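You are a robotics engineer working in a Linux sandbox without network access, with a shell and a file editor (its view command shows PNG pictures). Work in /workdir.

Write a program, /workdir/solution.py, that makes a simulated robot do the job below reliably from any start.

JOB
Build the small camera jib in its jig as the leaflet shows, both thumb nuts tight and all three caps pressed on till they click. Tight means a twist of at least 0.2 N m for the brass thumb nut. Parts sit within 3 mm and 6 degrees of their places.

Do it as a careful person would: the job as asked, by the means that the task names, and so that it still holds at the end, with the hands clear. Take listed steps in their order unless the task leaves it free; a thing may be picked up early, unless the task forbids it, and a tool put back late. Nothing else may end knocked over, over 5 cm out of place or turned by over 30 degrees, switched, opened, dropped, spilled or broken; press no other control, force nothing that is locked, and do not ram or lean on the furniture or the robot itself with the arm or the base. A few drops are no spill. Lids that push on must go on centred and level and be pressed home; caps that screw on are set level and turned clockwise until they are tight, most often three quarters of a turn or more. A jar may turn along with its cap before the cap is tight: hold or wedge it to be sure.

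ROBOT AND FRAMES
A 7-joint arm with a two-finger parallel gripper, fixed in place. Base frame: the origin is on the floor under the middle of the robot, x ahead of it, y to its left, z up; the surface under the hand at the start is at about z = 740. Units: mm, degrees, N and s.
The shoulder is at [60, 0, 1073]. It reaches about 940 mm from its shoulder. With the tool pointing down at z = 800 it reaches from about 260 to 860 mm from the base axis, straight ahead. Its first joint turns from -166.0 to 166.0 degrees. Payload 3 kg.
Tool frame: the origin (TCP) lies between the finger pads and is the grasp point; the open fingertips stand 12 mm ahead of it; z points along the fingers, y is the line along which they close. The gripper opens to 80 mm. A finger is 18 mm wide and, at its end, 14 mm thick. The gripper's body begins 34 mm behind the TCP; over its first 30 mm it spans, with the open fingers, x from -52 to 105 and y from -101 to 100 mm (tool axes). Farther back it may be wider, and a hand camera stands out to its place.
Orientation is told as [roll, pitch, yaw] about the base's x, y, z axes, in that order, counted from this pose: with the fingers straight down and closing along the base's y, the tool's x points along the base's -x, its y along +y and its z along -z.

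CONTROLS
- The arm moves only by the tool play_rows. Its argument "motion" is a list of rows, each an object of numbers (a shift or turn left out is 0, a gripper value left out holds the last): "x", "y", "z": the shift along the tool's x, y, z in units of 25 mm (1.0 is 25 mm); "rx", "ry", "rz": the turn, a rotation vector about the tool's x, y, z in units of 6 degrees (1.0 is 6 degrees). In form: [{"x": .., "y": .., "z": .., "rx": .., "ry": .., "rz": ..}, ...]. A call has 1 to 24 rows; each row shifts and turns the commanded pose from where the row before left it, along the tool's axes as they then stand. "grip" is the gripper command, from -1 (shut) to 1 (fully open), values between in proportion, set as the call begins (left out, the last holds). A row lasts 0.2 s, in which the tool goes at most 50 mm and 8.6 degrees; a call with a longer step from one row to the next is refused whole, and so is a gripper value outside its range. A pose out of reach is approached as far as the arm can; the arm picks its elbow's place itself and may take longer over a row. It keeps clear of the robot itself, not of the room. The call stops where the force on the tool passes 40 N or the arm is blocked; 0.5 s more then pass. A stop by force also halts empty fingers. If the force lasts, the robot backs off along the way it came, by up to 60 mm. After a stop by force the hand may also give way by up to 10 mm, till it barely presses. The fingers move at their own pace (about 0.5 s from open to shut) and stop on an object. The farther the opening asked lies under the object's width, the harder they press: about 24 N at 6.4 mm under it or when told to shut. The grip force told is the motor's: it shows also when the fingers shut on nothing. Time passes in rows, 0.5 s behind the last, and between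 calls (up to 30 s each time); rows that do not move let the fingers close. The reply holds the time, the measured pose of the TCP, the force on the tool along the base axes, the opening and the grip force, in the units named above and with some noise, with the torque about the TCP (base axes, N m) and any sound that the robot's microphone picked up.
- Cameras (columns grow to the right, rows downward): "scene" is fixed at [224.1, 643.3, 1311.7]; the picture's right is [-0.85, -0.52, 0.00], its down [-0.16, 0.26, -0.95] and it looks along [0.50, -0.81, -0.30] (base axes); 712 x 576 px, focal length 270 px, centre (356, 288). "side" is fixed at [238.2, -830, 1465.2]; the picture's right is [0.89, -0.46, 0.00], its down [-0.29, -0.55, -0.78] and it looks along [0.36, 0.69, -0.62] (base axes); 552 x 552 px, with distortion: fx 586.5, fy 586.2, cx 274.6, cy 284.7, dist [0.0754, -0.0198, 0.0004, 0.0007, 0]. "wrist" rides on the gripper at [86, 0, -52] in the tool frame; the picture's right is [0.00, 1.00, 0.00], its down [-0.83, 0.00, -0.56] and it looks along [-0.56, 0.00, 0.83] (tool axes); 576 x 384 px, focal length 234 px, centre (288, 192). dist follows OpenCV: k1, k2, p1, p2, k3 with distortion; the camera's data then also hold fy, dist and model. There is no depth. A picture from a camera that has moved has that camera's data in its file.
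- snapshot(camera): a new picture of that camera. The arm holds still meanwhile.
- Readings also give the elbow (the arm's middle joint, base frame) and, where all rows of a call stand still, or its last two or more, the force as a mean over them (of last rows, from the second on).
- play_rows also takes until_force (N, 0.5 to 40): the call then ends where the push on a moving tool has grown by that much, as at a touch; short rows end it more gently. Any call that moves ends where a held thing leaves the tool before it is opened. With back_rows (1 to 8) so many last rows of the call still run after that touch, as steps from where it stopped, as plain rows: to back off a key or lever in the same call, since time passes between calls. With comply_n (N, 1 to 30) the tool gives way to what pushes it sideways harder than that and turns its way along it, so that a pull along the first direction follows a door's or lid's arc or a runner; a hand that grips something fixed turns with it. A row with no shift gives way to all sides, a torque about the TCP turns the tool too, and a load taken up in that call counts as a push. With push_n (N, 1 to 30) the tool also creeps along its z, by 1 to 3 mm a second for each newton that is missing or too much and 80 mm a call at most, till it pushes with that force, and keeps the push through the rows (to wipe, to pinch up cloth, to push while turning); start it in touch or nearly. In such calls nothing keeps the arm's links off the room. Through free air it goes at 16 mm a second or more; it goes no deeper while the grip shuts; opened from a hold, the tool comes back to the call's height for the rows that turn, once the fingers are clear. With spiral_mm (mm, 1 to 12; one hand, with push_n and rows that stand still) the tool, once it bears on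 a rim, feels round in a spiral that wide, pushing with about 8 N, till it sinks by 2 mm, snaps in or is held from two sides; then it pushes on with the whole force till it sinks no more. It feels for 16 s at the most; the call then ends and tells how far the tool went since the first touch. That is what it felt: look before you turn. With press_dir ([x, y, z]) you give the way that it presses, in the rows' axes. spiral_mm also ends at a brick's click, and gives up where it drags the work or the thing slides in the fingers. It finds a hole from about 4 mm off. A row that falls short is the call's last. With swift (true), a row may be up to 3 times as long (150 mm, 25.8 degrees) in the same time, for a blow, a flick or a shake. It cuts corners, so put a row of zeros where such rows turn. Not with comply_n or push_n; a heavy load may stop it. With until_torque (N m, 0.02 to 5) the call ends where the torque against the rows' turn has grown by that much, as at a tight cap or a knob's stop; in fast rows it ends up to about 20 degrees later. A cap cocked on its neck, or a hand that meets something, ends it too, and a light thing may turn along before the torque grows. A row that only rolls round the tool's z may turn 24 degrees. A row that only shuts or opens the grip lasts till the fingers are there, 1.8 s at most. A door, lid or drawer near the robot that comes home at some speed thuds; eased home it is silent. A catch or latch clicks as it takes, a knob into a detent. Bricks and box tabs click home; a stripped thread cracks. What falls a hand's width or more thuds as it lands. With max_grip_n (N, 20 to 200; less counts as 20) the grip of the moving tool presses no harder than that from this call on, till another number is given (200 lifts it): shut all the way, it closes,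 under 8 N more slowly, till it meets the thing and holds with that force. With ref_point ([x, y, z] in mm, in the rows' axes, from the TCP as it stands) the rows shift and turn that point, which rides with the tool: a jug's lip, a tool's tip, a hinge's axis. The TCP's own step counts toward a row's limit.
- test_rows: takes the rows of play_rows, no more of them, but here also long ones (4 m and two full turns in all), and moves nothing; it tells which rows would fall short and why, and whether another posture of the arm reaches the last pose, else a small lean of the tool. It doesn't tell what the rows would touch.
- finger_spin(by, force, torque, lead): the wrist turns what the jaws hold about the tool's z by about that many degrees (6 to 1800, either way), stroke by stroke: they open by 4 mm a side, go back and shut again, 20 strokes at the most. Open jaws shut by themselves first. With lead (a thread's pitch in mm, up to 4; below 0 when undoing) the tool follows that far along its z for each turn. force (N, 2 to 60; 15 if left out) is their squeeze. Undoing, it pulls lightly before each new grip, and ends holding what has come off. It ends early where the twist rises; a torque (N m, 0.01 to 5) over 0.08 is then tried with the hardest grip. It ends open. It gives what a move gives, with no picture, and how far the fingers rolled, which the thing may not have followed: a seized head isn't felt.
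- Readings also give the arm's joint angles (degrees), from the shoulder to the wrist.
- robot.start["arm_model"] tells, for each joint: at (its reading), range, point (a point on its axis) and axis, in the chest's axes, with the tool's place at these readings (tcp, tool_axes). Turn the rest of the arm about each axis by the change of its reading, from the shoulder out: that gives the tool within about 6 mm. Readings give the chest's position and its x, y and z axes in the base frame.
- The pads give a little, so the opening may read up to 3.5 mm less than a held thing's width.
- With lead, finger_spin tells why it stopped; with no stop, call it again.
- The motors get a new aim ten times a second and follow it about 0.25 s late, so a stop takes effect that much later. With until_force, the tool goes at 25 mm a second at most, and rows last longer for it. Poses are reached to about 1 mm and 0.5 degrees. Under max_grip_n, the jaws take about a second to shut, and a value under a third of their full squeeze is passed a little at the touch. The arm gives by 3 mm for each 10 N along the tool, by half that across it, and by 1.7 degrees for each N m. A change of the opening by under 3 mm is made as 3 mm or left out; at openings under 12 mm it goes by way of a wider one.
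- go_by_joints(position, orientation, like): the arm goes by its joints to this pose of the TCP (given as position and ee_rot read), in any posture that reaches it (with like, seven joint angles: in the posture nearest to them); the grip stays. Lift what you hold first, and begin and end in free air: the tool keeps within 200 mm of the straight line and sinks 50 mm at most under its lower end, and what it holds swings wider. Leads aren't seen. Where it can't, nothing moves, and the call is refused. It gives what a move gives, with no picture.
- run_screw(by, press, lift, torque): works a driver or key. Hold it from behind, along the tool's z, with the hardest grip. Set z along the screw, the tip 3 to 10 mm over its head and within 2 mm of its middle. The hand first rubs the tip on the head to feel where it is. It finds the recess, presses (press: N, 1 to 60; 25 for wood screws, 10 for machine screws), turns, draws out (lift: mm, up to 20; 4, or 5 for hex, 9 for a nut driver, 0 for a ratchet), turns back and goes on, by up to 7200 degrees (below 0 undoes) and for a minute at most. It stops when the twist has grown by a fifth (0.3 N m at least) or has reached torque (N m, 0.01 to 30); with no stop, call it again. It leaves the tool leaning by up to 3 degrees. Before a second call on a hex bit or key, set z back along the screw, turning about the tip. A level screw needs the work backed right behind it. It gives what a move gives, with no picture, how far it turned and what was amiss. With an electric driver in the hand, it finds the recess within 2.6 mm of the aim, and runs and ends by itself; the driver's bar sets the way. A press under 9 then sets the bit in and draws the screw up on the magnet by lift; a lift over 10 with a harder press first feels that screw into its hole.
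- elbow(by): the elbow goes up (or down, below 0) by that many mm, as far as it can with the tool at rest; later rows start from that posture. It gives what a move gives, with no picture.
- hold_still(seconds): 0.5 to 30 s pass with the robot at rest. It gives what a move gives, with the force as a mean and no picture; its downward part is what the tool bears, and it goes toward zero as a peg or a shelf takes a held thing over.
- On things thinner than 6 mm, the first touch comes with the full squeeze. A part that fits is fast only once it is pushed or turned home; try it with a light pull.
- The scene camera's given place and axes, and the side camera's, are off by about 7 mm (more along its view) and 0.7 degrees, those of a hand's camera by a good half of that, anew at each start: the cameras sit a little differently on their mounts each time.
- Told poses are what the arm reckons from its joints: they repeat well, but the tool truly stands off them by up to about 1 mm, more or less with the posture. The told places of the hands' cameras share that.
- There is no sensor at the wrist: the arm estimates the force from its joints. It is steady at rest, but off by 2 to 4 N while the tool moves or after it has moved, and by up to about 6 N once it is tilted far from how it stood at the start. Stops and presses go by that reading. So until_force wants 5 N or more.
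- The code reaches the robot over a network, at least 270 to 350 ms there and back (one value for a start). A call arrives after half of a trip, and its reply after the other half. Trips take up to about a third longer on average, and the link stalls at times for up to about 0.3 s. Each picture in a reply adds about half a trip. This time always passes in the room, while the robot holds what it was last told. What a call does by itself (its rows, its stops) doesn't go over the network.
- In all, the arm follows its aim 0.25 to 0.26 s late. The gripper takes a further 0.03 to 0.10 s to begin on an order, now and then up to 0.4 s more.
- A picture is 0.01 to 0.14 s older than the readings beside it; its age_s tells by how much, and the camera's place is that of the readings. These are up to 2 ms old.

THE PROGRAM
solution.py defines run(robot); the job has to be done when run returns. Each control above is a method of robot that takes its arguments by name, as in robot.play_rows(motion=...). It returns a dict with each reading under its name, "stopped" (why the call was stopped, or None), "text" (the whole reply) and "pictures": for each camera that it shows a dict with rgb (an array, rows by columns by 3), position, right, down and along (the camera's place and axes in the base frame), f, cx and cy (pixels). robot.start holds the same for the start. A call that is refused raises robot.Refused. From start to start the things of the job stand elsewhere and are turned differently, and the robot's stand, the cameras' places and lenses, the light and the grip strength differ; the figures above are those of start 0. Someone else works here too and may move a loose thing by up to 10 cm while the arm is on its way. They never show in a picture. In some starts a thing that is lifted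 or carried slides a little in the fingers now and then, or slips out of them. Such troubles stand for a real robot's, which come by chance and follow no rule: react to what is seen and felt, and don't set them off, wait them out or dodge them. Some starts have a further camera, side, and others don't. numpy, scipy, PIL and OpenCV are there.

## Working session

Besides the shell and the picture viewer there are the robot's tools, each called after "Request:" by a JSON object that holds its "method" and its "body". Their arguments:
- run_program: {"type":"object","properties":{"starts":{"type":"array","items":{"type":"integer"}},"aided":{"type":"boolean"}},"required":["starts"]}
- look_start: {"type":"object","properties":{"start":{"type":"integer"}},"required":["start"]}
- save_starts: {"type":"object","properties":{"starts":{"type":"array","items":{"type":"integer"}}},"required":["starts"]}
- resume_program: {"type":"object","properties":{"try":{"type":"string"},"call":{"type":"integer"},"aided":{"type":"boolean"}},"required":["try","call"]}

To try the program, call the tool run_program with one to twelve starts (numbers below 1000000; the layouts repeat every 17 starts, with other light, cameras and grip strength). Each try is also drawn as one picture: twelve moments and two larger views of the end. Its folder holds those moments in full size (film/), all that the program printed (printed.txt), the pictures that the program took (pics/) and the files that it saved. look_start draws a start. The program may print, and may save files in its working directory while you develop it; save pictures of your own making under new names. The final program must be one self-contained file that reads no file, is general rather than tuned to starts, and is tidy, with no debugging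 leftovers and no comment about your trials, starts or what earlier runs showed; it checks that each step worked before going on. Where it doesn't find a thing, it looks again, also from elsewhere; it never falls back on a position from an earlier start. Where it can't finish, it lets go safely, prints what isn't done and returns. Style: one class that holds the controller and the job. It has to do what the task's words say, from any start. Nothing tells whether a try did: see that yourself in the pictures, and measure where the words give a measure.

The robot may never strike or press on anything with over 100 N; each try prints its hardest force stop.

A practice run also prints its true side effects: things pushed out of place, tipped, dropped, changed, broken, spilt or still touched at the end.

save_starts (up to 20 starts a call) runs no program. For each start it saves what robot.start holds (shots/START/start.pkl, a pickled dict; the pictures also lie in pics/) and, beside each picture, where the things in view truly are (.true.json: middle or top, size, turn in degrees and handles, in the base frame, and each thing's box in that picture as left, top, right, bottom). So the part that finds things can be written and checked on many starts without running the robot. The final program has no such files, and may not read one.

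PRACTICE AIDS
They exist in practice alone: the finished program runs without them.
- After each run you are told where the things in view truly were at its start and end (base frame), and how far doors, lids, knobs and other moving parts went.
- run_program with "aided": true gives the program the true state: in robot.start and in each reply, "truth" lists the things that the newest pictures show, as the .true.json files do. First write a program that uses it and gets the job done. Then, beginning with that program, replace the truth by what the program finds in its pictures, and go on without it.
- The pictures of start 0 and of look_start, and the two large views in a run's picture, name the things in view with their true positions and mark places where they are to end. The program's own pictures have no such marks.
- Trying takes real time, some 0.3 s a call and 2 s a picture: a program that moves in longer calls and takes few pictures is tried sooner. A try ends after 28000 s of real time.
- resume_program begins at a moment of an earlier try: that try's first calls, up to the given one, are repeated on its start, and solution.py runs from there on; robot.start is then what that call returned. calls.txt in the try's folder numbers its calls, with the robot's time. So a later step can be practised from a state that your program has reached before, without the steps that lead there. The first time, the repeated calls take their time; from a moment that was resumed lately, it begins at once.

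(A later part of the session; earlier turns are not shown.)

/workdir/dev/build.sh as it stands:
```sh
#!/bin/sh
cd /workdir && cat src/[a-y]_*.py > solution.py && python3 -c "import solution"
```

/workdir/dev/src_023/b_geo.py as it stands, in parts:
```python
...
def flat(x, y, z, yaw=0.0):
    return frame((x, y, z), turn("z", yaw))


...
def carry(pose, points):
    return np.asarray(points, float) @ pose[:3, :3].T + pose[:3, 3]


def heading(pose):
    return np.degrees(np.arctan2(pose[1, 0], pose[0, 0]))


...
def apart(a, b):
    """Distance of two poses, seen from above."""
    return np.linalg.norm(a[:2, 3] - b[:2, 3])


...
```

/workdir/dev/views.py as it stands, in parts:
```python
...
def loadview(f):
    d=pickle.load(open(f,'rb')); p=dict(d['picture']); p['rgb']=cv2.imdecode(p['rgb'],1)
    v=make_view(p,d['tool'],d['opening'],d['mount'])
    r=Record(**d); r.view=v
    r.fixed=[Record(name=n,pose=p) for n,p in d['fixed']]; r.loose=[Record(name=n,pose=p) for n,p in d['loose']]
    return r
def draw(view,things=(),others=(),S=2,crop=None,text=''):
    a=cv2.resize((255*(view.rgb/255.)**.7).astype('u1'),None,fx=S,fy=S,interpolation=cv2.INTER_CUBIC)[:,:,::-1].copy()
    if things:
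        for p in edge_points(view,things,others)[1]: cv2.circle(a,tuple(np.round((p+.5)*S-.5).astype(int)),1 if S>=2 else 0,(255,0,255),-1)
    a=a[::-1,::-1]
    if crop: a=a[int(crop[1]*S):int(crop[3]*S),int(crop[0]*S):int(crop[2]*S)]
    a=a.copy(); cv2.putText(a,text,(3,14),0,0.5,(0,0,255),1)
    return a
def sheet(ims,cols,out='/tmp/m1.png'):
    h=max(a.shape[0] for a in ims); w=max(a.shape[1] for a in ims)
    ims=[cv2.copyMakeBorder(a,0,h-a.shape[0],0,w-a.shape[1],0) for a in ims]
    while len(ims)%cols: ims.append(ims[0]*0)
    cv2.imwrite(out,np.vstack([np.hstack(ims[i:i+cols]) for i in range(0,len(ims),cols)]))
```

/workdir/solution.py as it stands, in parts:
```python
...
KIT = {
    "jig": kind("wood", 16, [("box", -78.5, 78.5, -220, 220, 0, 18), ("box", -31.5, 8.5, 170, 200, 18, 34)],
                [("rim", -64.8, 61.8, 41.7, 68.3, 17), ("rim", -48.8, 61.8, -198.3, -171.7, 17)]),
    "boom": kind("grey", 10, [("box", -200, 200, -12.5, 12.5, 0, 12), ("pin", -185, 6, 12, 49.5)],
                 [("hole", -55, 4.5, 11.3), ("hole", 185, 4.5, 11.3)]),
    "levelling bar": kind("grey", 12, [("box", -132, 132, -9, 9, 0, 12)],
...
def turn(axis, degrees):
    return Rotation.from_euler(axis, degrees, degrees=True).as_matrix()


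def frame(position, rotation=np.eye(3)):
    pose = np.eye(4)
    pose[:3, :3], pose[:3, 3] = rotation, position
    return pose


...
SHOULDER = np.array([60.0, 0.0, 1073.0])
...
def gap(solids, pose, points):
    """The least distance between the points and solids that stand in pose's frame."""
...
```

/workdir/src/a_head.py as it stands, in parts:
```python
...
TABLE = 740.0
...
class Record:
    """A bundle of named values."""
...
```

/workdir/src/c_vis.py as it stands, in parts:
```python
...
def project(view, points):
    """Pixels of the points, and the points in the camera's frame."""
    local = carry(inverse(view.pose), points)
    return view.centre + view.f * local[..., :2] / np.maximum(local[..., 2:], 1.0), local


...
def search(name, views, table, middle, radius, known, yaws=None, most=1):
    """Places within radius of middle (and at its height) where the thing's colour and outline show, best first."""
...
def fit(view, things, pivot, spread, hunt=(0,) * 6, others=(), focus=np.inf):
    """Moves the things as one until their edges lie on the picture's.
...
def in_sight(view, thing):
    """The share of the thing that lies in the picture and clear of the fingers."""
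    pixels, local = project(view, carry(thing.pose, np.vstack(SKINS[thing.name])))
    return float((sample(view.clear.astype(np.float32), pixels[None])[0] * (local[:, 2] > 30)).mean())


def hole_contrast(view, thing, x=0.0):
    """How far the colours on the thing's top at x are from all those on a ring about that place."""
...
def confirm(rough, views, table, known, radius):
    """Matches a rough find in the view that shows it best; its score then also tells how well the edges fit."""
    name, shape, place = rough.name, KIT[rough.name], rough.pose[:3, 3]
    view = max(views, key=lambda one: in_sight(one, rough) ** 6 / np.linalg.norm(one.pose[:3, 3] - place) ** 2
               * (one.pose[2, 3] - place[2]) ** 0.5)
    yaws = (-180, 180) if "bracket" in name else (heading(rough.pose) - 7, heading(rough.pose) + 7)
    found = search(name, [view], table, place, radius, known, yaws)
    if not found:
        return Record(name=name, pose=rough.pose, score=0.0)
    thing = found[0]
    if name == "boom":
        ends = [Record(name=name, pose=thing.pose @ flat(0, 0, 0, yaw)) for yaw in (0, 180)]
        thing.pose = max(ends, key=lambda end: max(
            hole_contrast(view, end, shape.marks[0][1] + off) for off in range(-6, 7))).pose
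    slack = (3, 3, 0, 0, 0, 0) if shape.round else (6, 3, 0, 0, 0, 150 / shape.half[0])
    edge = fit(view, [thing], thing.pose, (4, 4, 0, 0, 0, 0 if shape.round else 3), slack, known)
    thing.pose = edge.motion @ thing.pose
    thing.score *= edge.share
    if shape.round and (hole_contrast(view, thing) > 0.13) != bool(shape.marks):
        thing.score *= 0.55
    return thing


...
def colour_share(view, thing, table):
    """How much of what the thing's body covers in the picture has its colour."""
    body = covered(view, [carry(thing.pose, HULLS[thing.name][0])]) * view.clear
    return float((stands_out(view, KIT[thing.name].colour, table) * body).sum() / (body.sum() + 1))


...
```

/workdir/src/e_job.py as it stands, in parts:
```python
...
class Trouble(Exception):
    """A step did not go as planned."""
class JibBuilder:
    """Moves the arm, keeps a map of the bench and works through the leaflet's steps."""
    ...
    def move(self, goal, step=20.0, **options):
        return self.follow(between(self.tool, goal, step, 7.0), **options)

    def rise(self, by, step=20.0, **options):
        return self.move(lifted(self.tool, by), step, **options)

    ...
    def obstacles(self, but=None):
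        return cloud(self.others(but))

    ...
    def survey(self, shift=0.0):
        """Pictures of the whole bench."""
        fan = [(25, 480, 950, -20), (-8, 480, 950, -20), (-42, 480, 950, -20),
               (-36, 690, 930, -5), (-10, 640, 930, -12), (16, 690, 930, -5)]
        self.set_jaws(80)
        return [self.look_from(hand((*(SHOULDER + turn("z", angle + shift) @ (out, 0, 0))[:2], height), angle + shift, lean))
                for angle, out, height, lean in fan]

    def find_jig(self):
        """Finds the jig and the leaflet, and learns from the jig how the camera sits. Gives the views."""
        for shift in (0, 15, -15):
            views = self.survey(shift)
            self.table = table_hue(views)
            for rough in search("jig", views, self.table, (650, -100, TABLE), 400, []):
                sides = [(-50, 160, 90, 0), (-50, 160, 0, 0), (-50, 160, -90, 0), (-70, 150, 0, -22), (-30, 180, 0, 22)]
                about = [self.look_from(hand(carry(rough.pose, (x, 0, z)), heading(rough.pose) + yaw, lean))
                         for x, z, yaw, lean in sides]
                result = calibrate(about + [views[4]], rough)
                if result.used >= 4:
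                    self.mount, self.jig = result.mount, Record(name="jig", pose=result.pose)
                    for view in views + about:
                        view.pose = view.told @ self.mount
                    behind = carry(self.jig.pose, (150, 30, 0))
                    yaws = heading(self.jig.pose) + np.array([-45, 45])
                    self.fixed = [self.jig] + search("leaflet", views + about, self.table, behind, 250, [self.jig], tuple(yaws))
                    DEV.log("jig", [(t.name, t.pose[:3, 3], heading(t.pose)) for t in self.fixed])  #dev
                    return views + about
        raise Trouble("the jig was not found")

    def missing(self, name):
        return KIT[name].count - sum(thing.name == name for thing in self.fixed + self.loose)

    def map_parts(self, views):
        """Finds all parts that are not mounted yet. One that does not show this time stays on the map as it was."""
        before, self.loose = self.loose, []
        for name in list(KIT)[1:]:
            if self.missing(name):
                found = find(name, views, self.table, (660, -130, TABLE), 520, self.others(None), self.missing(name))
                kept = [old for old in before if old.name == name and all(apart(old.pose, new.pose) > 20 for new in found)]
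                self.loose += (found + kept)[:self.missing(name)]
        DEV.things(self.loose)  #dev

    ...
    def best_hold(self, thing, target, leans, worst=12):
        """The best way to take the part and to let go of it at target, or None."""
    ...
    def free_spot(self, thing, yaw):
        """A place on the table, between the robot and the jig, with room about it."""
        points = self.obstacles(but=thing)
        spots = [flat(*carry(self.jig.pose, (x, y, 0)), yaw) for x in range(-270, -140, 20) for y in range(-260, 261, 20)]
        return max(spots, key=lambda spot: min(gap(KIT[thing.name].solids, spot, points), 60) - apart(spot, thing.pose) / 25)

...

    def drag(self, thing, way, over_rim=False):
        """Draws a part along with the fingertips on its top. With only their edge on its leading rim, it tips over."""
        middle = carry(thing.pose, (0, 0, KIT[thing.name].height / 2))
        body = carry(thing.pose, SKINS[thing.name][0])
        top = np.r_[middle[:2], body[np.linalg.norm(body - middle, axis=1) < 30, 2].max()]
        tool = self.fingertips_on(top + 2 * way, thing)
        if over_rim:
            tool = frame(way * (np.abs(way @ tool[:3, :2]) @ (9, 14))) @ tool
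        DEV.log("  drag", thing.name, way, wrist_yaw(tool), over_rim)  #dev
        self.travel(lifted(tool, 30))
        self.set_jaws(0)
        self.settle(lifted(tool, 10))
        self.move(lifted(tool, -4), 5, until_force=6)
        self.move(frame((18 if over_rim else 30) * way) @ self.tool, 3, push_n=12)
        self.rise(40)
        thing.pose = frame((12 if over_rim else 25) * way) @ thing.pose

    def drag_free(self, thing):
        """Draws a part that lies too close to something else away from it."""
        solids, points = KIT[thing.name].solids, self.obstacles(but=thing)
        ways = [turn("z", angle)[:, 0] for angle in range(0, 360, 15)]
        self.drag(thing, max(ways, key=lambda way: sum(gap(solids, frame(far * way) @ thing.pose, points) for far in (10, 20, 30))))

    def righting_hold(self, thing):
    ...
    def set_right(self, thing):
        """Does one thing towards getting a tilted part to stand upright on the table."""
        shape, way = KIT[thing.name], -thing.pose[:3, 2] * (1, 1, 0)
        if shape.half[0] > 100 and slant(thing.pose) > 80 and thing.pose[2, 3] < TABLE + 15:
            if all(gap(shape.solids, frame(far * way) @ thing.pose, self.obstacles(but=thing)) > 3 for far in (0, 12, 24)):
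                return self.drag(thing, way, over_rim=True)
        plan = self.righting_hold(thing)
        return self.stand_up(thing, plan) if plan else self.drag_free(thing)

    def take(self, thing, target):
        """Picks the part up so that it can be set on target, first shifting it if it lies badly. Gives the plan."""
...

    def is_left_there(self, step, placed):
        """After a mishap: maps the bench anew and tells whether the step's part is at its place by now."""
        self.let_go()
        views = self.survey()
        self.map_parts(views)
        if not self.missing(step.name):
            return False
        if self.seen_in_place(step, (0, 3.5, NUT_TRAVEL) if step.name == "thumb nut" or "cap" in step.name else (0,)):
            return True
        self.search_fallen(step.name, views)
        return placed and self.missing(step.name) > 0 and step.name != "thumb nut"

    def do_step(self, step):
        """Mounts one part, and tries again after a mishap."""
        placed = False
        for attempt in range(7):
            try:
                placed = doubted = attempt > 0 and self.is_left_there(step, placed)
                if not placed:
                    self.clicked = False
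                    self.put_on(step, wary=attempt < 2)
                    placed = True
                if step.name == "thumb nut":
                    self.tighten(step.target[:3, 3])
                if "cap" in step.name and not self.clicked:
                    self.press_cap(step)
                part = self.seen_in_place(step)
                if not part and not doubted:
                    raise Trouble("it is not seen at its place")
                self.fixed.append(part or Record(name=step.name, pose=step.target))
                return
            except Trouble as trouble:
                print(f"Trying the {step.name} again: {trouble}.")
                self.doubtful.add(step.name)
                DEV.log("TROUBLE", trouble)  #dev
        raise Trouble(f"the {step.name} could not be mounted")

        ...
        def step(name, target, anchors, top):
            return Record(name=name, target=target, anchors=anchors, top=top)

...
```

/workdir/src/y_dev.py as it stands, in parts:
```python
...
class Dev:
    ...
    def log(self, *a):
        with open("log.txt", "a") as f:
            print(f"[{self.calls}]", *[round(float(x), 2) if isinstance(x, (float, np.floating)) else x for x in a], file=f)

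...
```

```bash
cd /workdir; grep -v "  > " runs/025_start3/log.txt | awk -F'[][]' '$2<=30' | cut -c1-600;  ls runs/025_start3/view_09* runs/025_start3/view_10* | tr '\n' ' '; cat > /tmp/a.py <<'E'
from views import *
ims=[]
for n in (97,99,101):
    r=loadview(f'/workdir/runs/025_start3/view_{n:03d}.pkl')
    print(n,[ (t['name'],t.get('centre')) for t in r.truth if 'post cap' in t.get('name','')])
    ims.append(draw(r.view,[t for t in r.loose if t.name=='post cap'],S=1,text=str(n)))
sheet(ims,3)
E
PYTHONPATH=dev python3 /tmp/a.py
```

```text
[23] jig [('jig', array([ 752.08, -131.15,  740.  ]), np.float64(0.22513509159698955)), ('leaflet', array([ 933.96, -176.56,  740.  ]), np.float64(1.6022849238843813))]
[23] map boom 536,-102,740 -91 s0.74; levelling bar 628,-54,740 77 s0.66; mast bracket 834,156,740 -32 s0.73; camera bracket 752,-435,740 3 s0.58; large counterweight 474,17,740 -0 s0.73; small counterweight 688,125,740 -0 s0.65; post cap 540,166,740 0 s0.67; thumb nut 825,242,740 -0 s0.78; thumb nut 633,123,740 -0 s0.75; pin cap 630,-518,740 0 s0.85; pin cap 719,-530,740 0 s0.84; spacer 523,-374,740 -0 s0.79; spacer 591,-295,740 -0 s0.76; spacer 446,-337,740 0 s0.72; spacer 598,-445,740 0 s0.70
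[26]   seen levelling bar [629.24 -53.45 740.  ] 77.11 0.65 was [628.27 -54.1  740.  ]
[26]   pick levelling bar 0 4.5 lean 0 yaw 77.11 open 34 early 0 left None cost 13.8
runs/025_start3/view_094.pkl runs/025_start3/view_097.pkl runs/025_start3/view_099.pkl runs/025_start3/view_101.pkl runs/025_start3/view_106.pkl runs/025_start3/view_108.pkl Traceback (most recent call last):
  File "/tmp/a.py", line 1, in <module>
    from views import *
  File "/workdir/dev/views.py", line 2, in <module>
    from solution import *
  File "/workdir/solution.py", line 8, in <module>
    import cv2
ModuleNotFoundError: No module named 'cv2'
```

```bash
cd /workdir; which -a python python3; python -c "import cv2; print(cv2.__version__)"
```

```text
/bin/python
/bin/python3
4.12.0
```

```bash
cd /workdir; PYTHONPATH=$PYTHONPATH:dev python3 /tmp/a.py
```

```text
97 [('post cap', [537.0, 166.0, 748.0])]
99 [('post cap', [537.0, 166.0, 748.0])]
101 [('post cap', [537.0, 166.0, 748.0])]
```

View /tmp/m1.png

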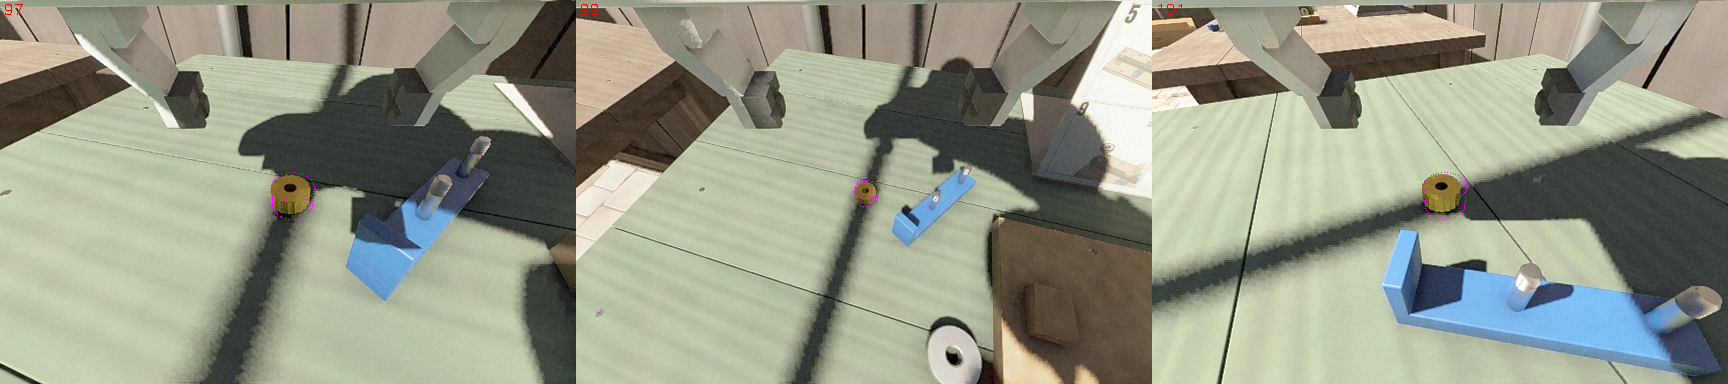

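```bash
cd /workdir; grep -E "^\[[0-9]+\] map" runs/025_start3/log.txt | grep -oE "^\[[0-9]+\]|post cap [^;]*|thumb nut [^;]*" | tr '\n' ' ' | sed 's/\[/\n[/g'; echo; grep -E "^\[[0-9]+\] map" runs/025_start4/log.txt | grep -oE "^\[[0-9]+\]|post cap [^;]*|thumb nut [^;]*" | tr '\n' ' ' | sed 's/\[/\n[/g'; cat dev/remap.py; ls runs/025_start3/view_0[3-6]*
```

```text
[23] post cap 540,166,740 0 s0.67 thumb nut 825,242,740 -0 s0.78 thumb nut 633,123,740 -0 s0.75 
[53] post cap 826,241,740 0 s0.32 thumb nut 632,123,740 -0 s0.74 thumb nut 825,242,740 -0 s0.78 
[116] post cap 539,166,740 0 s0.38 thumb nut 825,242,740 -0 s0.74 thumb nut 633,123,740 -0 s0.73 
[144] post cap 539,166,740 0 s0.41 thumb nut 633,124,740 -0 s0.75 thumb nut 824,241,740 0 s0.72 
[150] 
[234] post cap 539,166,740 0 s0.66 thumb nut 825,242,740 -0 s0.73 
[240] thumb nut 734,-28,760 0 s0.63 thumb nut 723,-34,786 0 s0.72 
[304] post cap 539,166,740 0 s0.68 thumb nut 825,242,740 -0 s0.74 thumb nut 401,-481,740 -0 s0.54 
[310] 
[392] post cap 539,166,740 0 s0.69 thumb nut 825,242,740 -0 s0.68 thumb nut 401,-481,740 -0 s0.55 
[398] 
[464] post cap 539,166,740 0 s0.38 thumb nut 825,242,740 -0 s0.74 thumb nut 401,-481,740 -0 s0.51 
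[517] post cap 539,166,740 0 s0.65 thumb nut 825,242,740 -0 s0.74 thumb nut 400,-481,740 -0 s0.48 
[571] post cap 539,166,740 0 s0.65 thumb nut 825,242,740 -0 s0.73 thumb nut 401,-481,740 -0 s0.59 

[23] post cap 661,223,740 -0 s0.76 thumb nut 793,248,740 -0 s0.63 thumb nut 738,269,740 0 s0.61 
[68] post cap 661,224,740 -0 s0.74 thumb nut 793,248,740 0 s0.70 thumb nut 737,269,740 0 s0.64 
[101] post cap 661,224,740 -0 s0.73 thumb nut 737,269,740 0 s0.63 thumb nut 793,248,740 0 s0.62 
[154] post cap 661,223,740 -0 s0.74 thumb nut 793,248,740 0 s0.65 thumb nut 737,269,740 0 s0.62 
[160] 
[298] post cap 661,224,740 -0 s0.75 thumb nut 793,248,740 0 s0.67 thumb nut 738,269,740 -0 s0.62 
[435] post cap 508,-37,740 -0 s0.69 thumb nut 737,269,740 -0 s0.67 thumb nut 793,248,740 0 s0.63 
[463] post cap 507,-37,740 -0 s0.73 thumb nut 793,248,740 0 s0.67 
[469] thumb nut 690,-188,760 0 s0.76 thumb nut 682,-187,786 0 s0.55 
[517] post cap 508,-37,740 -0 s0.74 thumb nut 793,248,740 0 s0.66 
[523] thumb nut 746,-234,760 0 s0.61 thumb nut 730,-226,786 0 s0.57 
[643] post cap 507,-37,740 -0 s0.71 thumb nut 400,230,740 0 s0.69 thumb nut 793,248,740 -0 s0.63 
[714] post cap 508,-37,740 -0 s0.70 thumb nut 400,231,740 0 s0.66 thumb nut 793,248,740 -0 s0.60 
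[720] 
[783] post cap 508,-37,740 -0 s0.78 thumb nut 400,230,740 0 s0.70 thumb nut 793,248,740 -0 s0.65 
[838] post cap 508,-37,740 -0 s0.69 thumb nut 400,230,740 0 s0.69 thumb nut 793,248,740 -0 s0.66 
[911] post cap 508,-37,740 -0 s0.70 thumb nut 400,231,740 0 s0.69 thumb nut 793,248,740 0 s0.62 """re-runs the first map of each run and the boom's end test against the truth"""
import sys; sys.path[:0]=['/workdir/dev']
from views import *
import json
N={'jib boom':'boom','leveling bar':'levelling bar','brass thumb nut':'thumb nut'}
def truth(k):
    tr=[]
    for f in glob.glob(f'/workdir/shots/{k%17}/pics/*.true.json'):
        t=json.load(open(f)); t=t['things'] if isinstance(t,dict) else t
        for x in t:
            n=N.get(x['name'],x['name'])
            if n in KIT and n!='jig' and not any(a==n and np.hypot(*(p-x['centre'][:2]))<8 for a,p,_ in tr): tr.append((n,np.array(x['centre'][:2]),x['yaw']))
    return tr
for d in [d for a in sys.argv[1:] for d in sorted(glob.glob(f'/workdir/runs/{a}*'))]:
    fs=sorted(glob.glob(d+'/view_*.pkl'))
    if len(fs)<12: continue
    R=[loadview(f) for f in fs[:12]]; r=R[11]; views=[x.view for x in R[:11]]
    for v in views: v.pose=v.told@r.mount
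    loose=[]
    for name in list(KIT)[1:]: loose+=find(name,views,r.table,(660,-130,TABLE),520,r.fixed+loose,KIT[name].count)
    out=[]
    for n,p,yaw in truth(int(d.split('start')[1])):
        c=[t for t in loose if t.name==n and np.hypot(*(t.pose[:2,3]-p))<(25 if 'camera' in n else 8)]
        if not c: out.append(f'MISS {n} {p}')
        elif n=='boom' and abs(wrap(heading(c[0].pose)-yaw))>10: out.append('BOOM FLIPPED')
    print(d[-11:],len(loose),'min score %.2f %s'%min((t.score,t.name) for t in loose),out)
runs/025_start3/view_031.pkl
runs/025_start3/view_043.pkl
runs/025_start3/view_045.pkl
runs/025_start3/view_047.pkl
runs/025_start3/view_049.pkl
runs/025_start3/view_051.pkl
runs/025_start3/view_053.pkl
runs/025_start3/view_056.pkl
runs/025_start3/view_058.pkl
runs/025_start3/view_060.pkl
runs/025_start3/view_062.pkl
```

```bash
cd /workdir; cat > /tmp/a.py <<'E'
import glob,re,collections
import numpy as np
W=collections.defaultdict(list); S=collections.defaultdict(list)
for f in sorted(glob.glob('/workdir/runs/02[1-5]_*/log.txt')):
    L=open(f).read().split('\n')
    for i,l in enumerate(L):
        m=re.match(r'\[\d+\]   seen ([a-z ]+) \[.*\] \S+ (\S+) was',l)
        if m: S[m[1]].append(float(m[2]))
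        m=re.match(r'\[\d+\]   pick ([a-z ]+) (\S+) (\S+) lean',l)
        if m:
            for k in L[i+1:i+14]:
                if 'grip=-1' in k:
                    w=re.search(r' w (\S+) (\S+)',k); W[m[1]].append(float(w[1])); break
for n in W: print(n,len(W[n]),np.percentile(W[n],[0,5,50,95,100]).round(1),' seen',np.percentile(S[n],[0,5,50,100]).round(2))
E
python3 /tmp/a.py
```

```text
mast bracket 33 [ 7.3  7.3 24.4 24.7 24.8]  seen [0.32 0.32 0.63 0.81]
camera bracket 40 [ 7.4  7.6 24.4 57.4 57.5]  seen [0.43 0.5  0.61 0.76]
spacer 87 [19.9 20.1 20.6 21.  21.3]  seen [0.36 0.64 0.78 0.85]
boom 28 [24.5 24.5 24.8 24.9 25.2]  seen [0.36 0.39 0.66 0.85]
levelling bar 27 [17.3 17.3 17.5 17.6 17.7]  seen [0.33 0.48 0.6  0.72]
thumb nut 69 [24.5 24.6 25.  25.3 25.3]  seen [0.47 0.65 0.79 0.9 ]
pin cap 62 [18.6 18.7 19.1 19.2 19.4]  seen [0.47 0.62 0.77 0.91]
large counterweight 19 [54.7 54.7 55.4 55.7 55.7]  seen [0.64 0.65 0.78 0.86]
small counterweight 26 [42.8 42.8 43.3 43.6 43.6]  seen [0.61 0.64 0.72 0.82]
post cap 24 [26.6 26.6 27.  27.2 27.4]  seen [0.34 0.41 0.77 0.91]
```

```bash
cd /workdir; cat > /tmp/a.py <<'E'
from views import *
import collections
H=collections.defaultdict(list); ims=[]
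for d in sorted(glob.glob('/workdir/runs/02[1-5]_*')):
    fs=sorted(glob.glob(d+'/view_*.pkl'))
    if len(fs)<13: continue
    R=[loadview(f) for f in fs[:12]]; r=R[11]; views=[x.view for x in R[:11]]
    for v in views: v.pose=v.told@r.mount
    for t in r.loose:
        if t.name in ('post cap','thumb nut'):
            place=t.pose[:3,3]
            rank=sorted(views,key=lambda one: -in_sight(one, t) ** 6 / np.linalg.norm(one.pose[:3, 3] - place) ** 2* (one.pose[2, 3] - place[2]) ** 0.5)
            hs=[]
            for v in rank[:3]:
                if in_sight(v,t)<0.9: continue
                p=fit(v,[t],t.pose,(4,4,0,0,0,0),(3,3,0,0,0,0)).motion@t.pose
                h=hole_contrast(v,Record(name=t.name,pose=p)); hs.append(h)
                if (t.name=='post cap' and h>0.1) or (t.name=='thumb nut' and h<0.25):
                    c=project(v,carry(p,(0,0,8))[None])[0][0].round().astype(int)
                    a=v.rgb[max(c[1]-20,0):c[1]+20,max(c[0]-20,0):c[0]+20].astype('u1')[::-1,::-1,::-1]
                    a=cv2.resize(a,(160,160),interpolation=cv2.INTER_CUBIC); cv2.putText(a,f'{t.name[:5]} {h:.2f} {d[-4:]}',(2,12),0,0.4,(0,0,255),1); ims.append(a)
            H[t.name].append(hs)
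for n in H:
    print(n,'first',np.sort([h[0] for h in H[n] if h]).round(2))
    print(n,'median',np.sort([np.median(h) for h in H[n] if h]).round(2))
sheet(ims[:40],8)
E
PYTHONPATH=$PYTHONPATH:dev python3 /tmp/a.py
```

```text
post cap first [0.   0.   0.   0.   0.   0.   0.   0.   0.   0.   0.   0.   0.   0.   0.   0.   0.   0.   0.01 0.01 0.01 0.01 0.01 0.02]
post cap median [0.   0.   0.   0.   0.   0.   0.   0.   0.   0.   0.   0.   0.   0.   0.   0.   0.   0.   0.   0.   0.01 0.01 0.01 0.02]
thumb nut first [0.33 0.45 0.48 0.48 0.5  0.51 0.54 0.58 0.66 0.68 0.73 0.8  0.88 0.93 0.97 0.98 1.01 1.1  1.13 1.16 1.18 1.19 1.19 1.21 1.21 1.23 1.28 1.43 1.45 1.49 1.53 1.57 1.59 1.59 1.6  1.63 1.67 1.78 1.78 1.83 1.84 1.91 2.1
 2.2  2.34 2.4  2.45 2.5  2.7  2.73]
thumb nut median [0.32 0.33 0.39 0.4  0.48 0.51 0.51 0.57 0.6  0.61 0.62 0.64 0.64 0.67 0.7  0.71 0.71 0.74 0.77 0.78 0.78 0.79 0.8  0.81 0.88 0.92 0.93 0.95 0.97 0.98 1.15 1.17 1.3  1.38 1.39 1.43 1.49 1.57 1.59 1.6  1.63 1.67 1.68
 1.68 1.78 1.82 2.02 2.21 2.34 2.4 ]Traceback (most recent call last):
  File "/tmp/a.py", line 26, in <module>
    sheet(ims[:40],8)
    ~~~~~^^^^^^^^^^^^
  File "/workdir/dev/views.py", line 18, in sheet
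    h=max(a.shape[0] for a in ims); w=max(a.shape[1] for a in ims)
ValueError: max() iterable argument is empty
```

View /tmp/m1.png

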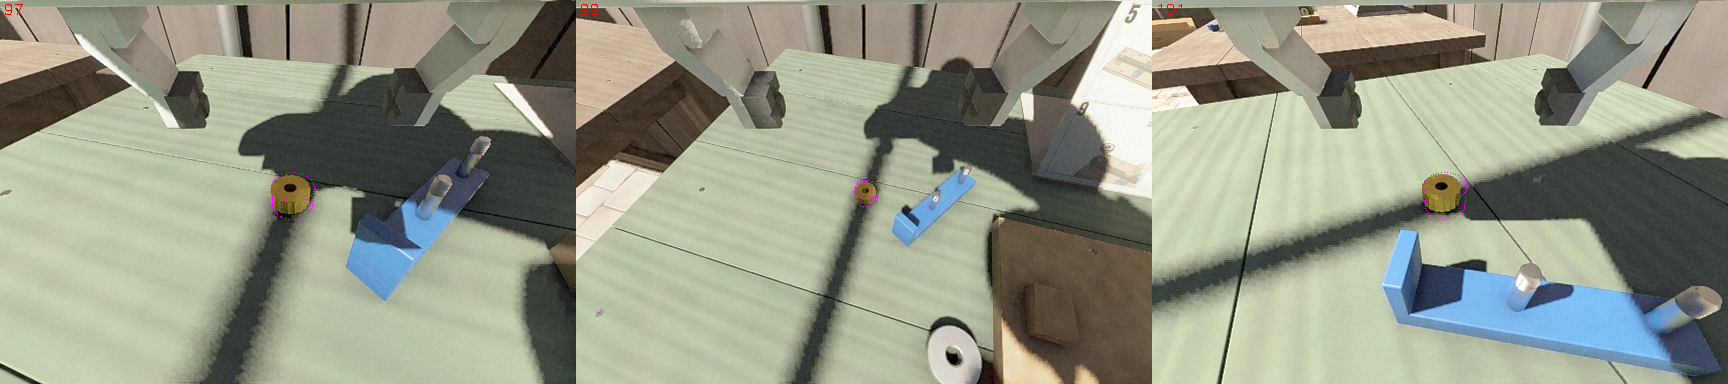

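```bash
cd /workdir; cat > /tmp/a.py <<'E'
from views import *
d='/workdir/runs/025_start3'
ims=[]
for last in (53,116,234):
    fs=[f for f in sorted(glob.glob(d+'/view_*.pkl')) if int(f[-7:-4])<=last][-6:]
    R=[loadview(f) for f in fs]; r=R[-1]; views=[x.view for x in R]
    known=r.fixed+[t for t in r.loose if t.name in ('boom','mast bracket','camera bracket','large counterweight','small counterweight')]
    roughs=search('post cap',views,r.table,(660,-130,TABLE),520,known,most=4)
    for rough in roughs:
        t=confirm(rough,views,r.table,known,20)
        place=rough.pose[:3,3]
        v=max(views, key=lambda one: in_sight(one, rough) ** 6 / np.linalg.norm(one.pose[:3, 3] - place) ** 2* (one.pose[2, 3] - place[2]) ** 0.5)
        s=search('post cap',[v],r.table,place,20,known)
        print(last,place,round(rough.score,2),s and round(s[0].score,2),round(t.score,2),t.pose[:2,3],round(hole_contrast(v,t),2),views.index(v))
        if apart(rough.pose,flat(539,166,0))<20: ims.append(draw(v,[t],S=1,text=str(last)))
sheet(ims,3)
E
PYTHONPATH=$PYTHONPATH:dev python3 /tmp/a.py
```

```text
53 [631.5 122.  740. ] 0.81 0.86 0.24 [631.58 122.22] 1.46 5
53 [831. 242. 740.] 0.59 0.85 0.32 [825.99 240.82] 1.63 5
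53 [532.5 165.5 740. ] 0.32 [] 0.0 [532.5 165.5] 0.0 0
116 [633. 122. 740.] 0.8 0.86 0.25 [634.11 124.06] 1.5 5
116 [831. 242. 740.] 0.59 0.86 0.32 [825.31 239.34] 1.82 5
116 [534. 167. 740.] 0.37 0.38 0.38 [539.37 165.7 ] 0.0 0
234 [831.  243.5 740. ] 0.59 0.87 0.29 [826.31 241.32] 1.24 5
234 [535.5 167.  740. ] 0.53 0.68 0.66 [539.24 165.91] 0.0 0
```

View /tmp/m1.png

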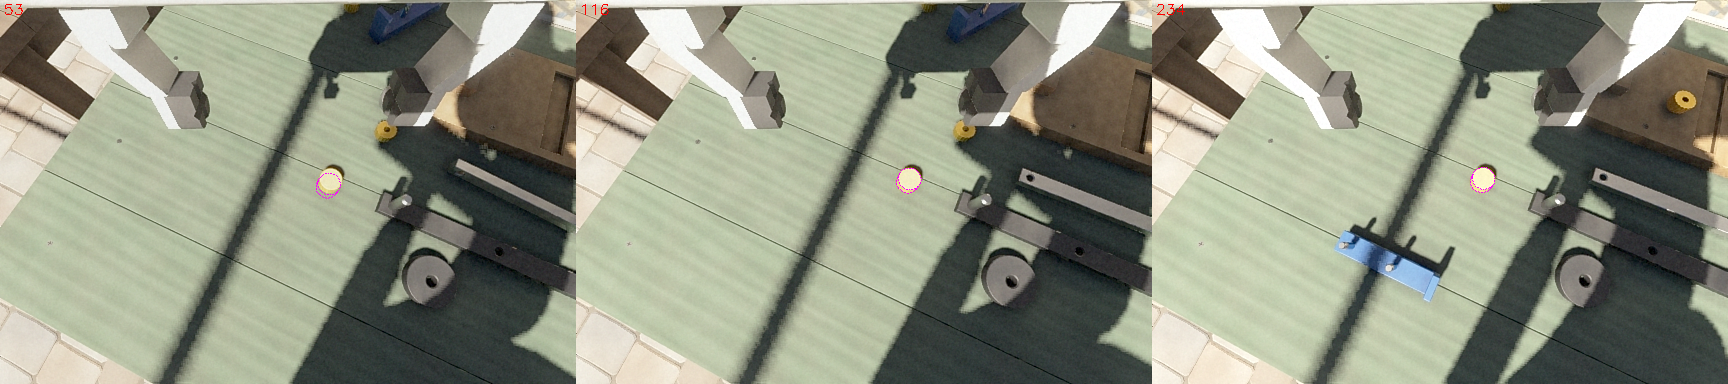

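```bash
cd /workdir; cp -r src dev/src_025; cat > /tmp/ed.py <<'E'
import re
def sub(path, old, new):
    s=open(path).read(); assert s.count(old)==1,(path,old,s.count(old)); open(path,'w').write(s.replace(old,new))
V='src/c_vis.py'; J='src/e_job.py'
sub(V,"        thing.score *= 0.55\n","        thing.score *= 0.55 if shape.colour == \"grey\" else 0.3\n")
sub(J,"""                self.loose += (found + kept)[:self.missing(name)]
""","""                ranked = sorted(found + kept, key=lambda thing: -thing.score * (0.7 if thing in kept else 1))
                self.loose += ranked[:self.missing(name)]
""")
sub(J,'''    def drag(self, thing, way, over_rim=False):
        """Draws a part along with the fingertips on its top. With only their edge on its leading rim, it tips over."""
''','''    def drag(self, thing, way, far, over_rim=False):
        """Draws a part along with the fingertips on its top. With only their edge on its leading rim, it tips over."""
''')
sub(J,'''        self.move(frame((18 if over_rim else 30) * way) @ self.tool, 3, push_n=12)
        self.rise(40)
        thing.pose = frame((12 if over_rim else 25) * way) @ thing.pose
''','''        self.move(frame(far * way) @ self.tool, 3, push_n=12)
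        self.rise(40)
        thing.pose = frame((far - 5) * way) @ thing.pose
''')
sub(J,'''        """Draws a part that lies too close to something else away from it."""
        solids, points = KIT[thing.name].solids, self.obstacles(but=thing)
        ways = [turn("z", angle)[:, 0] for angle in range(0, 360, 15)]
        self.drag(thing, max(ways, key=lambda way: sum(gap(solids, frame(far * way) @ thing.pose, points) for far in (10, 20, 30))))
''','''        """Draws a part that lies too close to something else to where the fingers have room about its middle."""
        shape, points, options = KIT[thing.name], self.obstacles(but=thing), []
        narrowest = min(gap(shape.solids, thing.pose, points), 3) - 0.5
        middle = frame(carry(thing.pose, (0, 0, shape.height / 2)))
        for angle in range(0, 360, 15):
            way = turn("z", angle)[:, 0]
            for far in range(10, 141, 10):
                shift = frame(far * way)
                if gap(shape.solids, shift @ thing.pose, points) < narrowest:
                    break
                free = min(gap([("disc", 0, shape.half[1], 0, 60)], shift @ middle, points), 35)
                options.append((free - abs(far - 30) / 12 - apart(shift @ middle, frame(SHOULDER)) / 30, way, far))
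        if not options:
            raise Trouble(f"the {thing.name} is wedged in")
        self.drag(thing, *max(options, key=lambda option: option[0])[1:])
''')
sub(J,"return self.drag(thing, way, over_rim=True)","return self.drag(thing, way, 18, over_rim=True)")
sub(J,"    def is_left_there(self, step, placed):","    def is_left_there(self, step, placed, shift):")
sub(J,"        views = self.survey()\n        self.map_parts(views)\n        if not self.missing(step.name):","        views = self.survey(shift)\n        self.map_parts(views)\n        if not self.missing(step.name):")
sub(J,"self.is_left_there(step, placed)","self.is_left_there(step, placed, (-8, 0, 8)[attempt % 3])")
sub(J,"DEV.log(\"  drag\", thing.name, way,","DEV.log(\"  drag\", thing.name, way, far,")
E
python3 /tmp/ed.py; dev/build.sh; cat > /tmp/a.py <<'E'
from views import *
import solution
class R: start={'position':[0,0,0],'ee_rot':[0,0,0]}
for run,n in ((4,199),(4,217),(4,607),(3,329)):
    r=loadview(f'/workdir/runs/025_start{run}/view_{n:03d}.pkl')
    b=JibBuilder(R); b.fixed=r.fixed; b.loose=r.loose; b.jig=r.fixed[0]
    name={199:'boom',217:'boom',607:'levelling bar',329:'spacer'}[n]
    t=min([t for t in r.loose if t.name==name],key=lambda t:apart(t.pose,r.tool))
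    def drag(thing,way,far):
        print(run,n,name,thing.pose[:3,3],way,far); thing.pose=frame((far-5)*way)@thing.pose
    b.drag=drag; t0=time.time(); b.drag_free(t); print(time.time()-t0)
    spot=b.free_spot(t,90); p=b.best_hold(t,spot,(0,6,12),worst=99); print('  plan',p and (p.hold.x,p.lean,p.take.opening))
# bracket colour share
import collections,re
out=collections.defaultdict(list)
for d in sorted(glob.glob('/workdir/runs/02[123]_*')):
    for l in open(d+'/log.txt'):
        m=re.match(r'\[(\d+)\]   check (\w+ bracket)',l)
        if m:
            r=loadview(f'{d}/view_{int(m[1]):03d}.pkl'); jig=r.fixed[0].pose
            model=Record(name=m[2],pose=jig@(flat(-1.5,55,12) if 'mast' in m[2] else flat(6.5,-185,12)))
            out[m[2]].append(round(colour_share(r.view,model,r.table),2))
for k in out: print(k,sorted(out[k]))
E
PYTHONPATH=$PYTHONPATH:dev python3 /tmp/a.py; python3 dev/remap.py 021 022 023 | cut -c1-150
```

```text
4 199 boom [630.03 -58.35 740.  ] [ 0.5  -0.87  0.  ] 20
0.06959986686706543
  plan None
4 217 boom [639.73 -30.63 740.  ] [-0. -1.  0.] 30
0.07396697998046875
  plan None
4 607 levelling bar [601.61 -64.09 740.  ] [-1.  0.  0.] 30
0.14178967475891113
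  plan (0, 0, 34)
3 329 spacer [ 631.19 -132.13  750.95] [-0. -1.  0.] 130
0.13477778434753418
  plan (0, 0, 38)
mast bracket [0.0, 0.0, 0.0, 0.0, 0.0, 0.0, 0.0, 0.0, 0.0, 0.0, 0.0, 0.0, 0.48, 0.48, 0.49, 0.49, 0.6, 0.61, 0.61, 0.61, 0.77, 0.81, 0.84, 0.84, 0.84, 0.84, 0.84, 0.85, 0.85, 0.86, 0.86, 0.87, 0.88, 0.88, 0.88, 0.89, 0.9, 0.91]
camera bracket [0.69, 0.81, 0.81, 0.82, 0.84, 0.88, 0.88, 0.88, 0.89, 0.89, 0.89, 0.9, 0.92, 0.92, 0.93, 0.93, 0.94, 0.95]
021_start17 15 min score 0.67 camera bracket []
021_start18 15 min score 0.50 levelling bar []
021_start19 15 min score 0.48 levelling bar []
021_start21 15 min score 0.61 mast bracket []
021_start22 15 min score 0.35 spacer []
021_start23 15 min score 0.64 spacer []
022_start20 15 min score 0.62 camera bracket []
022_start24 15 min score 0.55 camera bracket []
022_start25 15 min score 0.60 levelling bar []
022_start26 15 min score 0.36 levelling bar []
022_start27 15 min score 0.64 camera bracket []
022_start28 15 min score 0.58 post cap []
022_start29 15 min score 0.51 camera bracket []
022_start30 15 min score 0.59 camera bracket []
022_start31 15 min score 0.70 levelling bar []
022_start32 15 min score 0.42 levelling bar []
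022_start33 15 min score 0.45 levelling bar []
023_start34 15 min score 0.58 camera bracket ['MISS boom [ 543. -129.]']
023_start35 15 min score 0.57 camera bracket []
023_start36 15 min score 0.55 camera bracket []
023_start37 15 min score 0.51 camera bracket []
```

```bash
cd /workdir; grep -c "check mast" runs/02[123]_*/log.txt | grep -v ":1$"; grep -v "  > " runs/023_start34/log.txt | grep -E "map|boom|TROUBLE" | cut -c1-200 | head; cat runs/023_start34/printed.txt | head -5;  cat > /tmp/a.py <<'E'
from views import *
ims=[]
for run,n in ((4,217),(3,329)):
    r=loadview(f'/workdir/runs/025_start{run}/view_{n:03d}.pkl')
    ims.append(draw(r.view,[],S=1,text=str(n)))
    print([(t.name,t.pose[:2,3].round(),round(heading(t.pose))) for t in r.loose if t.pose[0,3]>500 and t.pose[0,3]<700])
r=loadview('/workdir/runs/023_start34/view_005.pkl'); ims.append(draw(r.view,[],S=1))
sheet(ims,3)
E
PYTHONPATH=$PYTHONPATH:dev python3 /tmp/a.py
```

```text
runs/023_start35/log.txt:12
runs/023_start36/log.txt:0
runs/023_start37/log.txt:8
[23] map boom 541,-137 -96 s0.65; levelling bar 628,-109 -87 s0.61; mast bracket 795,186 2 s0.70; camera bracket 801,-417 3 s0.58; large counterweight 550,125 0 s0.74; small counterweight 593,260 0 s0
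[55] TROUBLE dropped camera bracket
[70] map boom 541,-140 -96 s0.65; levelling bar 627,-109 -87 s0.55; camera bracket 801,-417 3 s0.71; large counterweight 550,125 0 s0.65; small counterweight 593,260 0 s0.75; post cap 701,259 -0 s0.74
[132] TROUBLE dropped spacer
[147] map boom 542,-128 -96 s0.72; levelling bar 627,-109 -87 s0.53; large counterweight 550,125 -0 s0.73; small counterweight 593,260 0 s0.72; post cap 701,259 -0 s0.71; thumb nut 751,279 -0 s0.67; t
[178] TROUBLE dropped spacer
[193] map boom 541,-138 -96 s0.66; levelling bar 627,-109 -87 s0.55; large counterweight 550,125 -0 s0.75; small counterweight 593,260 0 s0.72; post cap 701,259 -0 s0.73; thumb nut 751,279 0 s0.68; th
[226] TROUBLE dropped spacer
[241] map boom 542,-128 -96 s0.72; levelling bar 628,-109 -87 s0.54; large counterweight 550,125 0 s0.75; small counterweight 593,260 0 s0.73; post cap 701,259 -0 s0.75; thumb nut 750,279 -0 s0.66; th
[261] STEP boom t 496.3
Trying the camera bracket again: dropped camera bracket.
Trying the spacer again: dropped spacer.
Trying the spacer again: dropped spacer.
Trying the spacer again: dropped spacer.
Trying the boom again: dropped boom.
[('levelling bar', array([601., -64.]), 87), ('large counterweight', array([587., 145.]), 0), ('small counterweight', array([507., 105.]), 0), ('post cap', array([661., 223.]), 0), ('pin cap', array([ 690., -394.]), 0), ('pin cap', array([ 677., -558.]), 0), ('spacer', array([ 591., -364.]), 0), ('spacer', array([ 694., -509.]), 0), ('spacer', array([ 630., -453.]), 0), ('spacer', array([ 610., -296.]), 0), ('boom', array([640., -31.]), 86)]
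[('boom', array([ 537., -102.]), -90), ('levelling bar', array([603., -93.]), -90), ('small counterweight', array([688., 125.]), 0), ('post cap', array([539., 166.]), 0), ('pin cap', array([ 630., -518.]), 0), ('spacer', array([ 523., -374.]), 0), ('spacer', array([ 589., -300.]), 0), ('spacer', array([ 598., -445.]), 0), ('spacer', array([ 631., -132.]), -49)]
```

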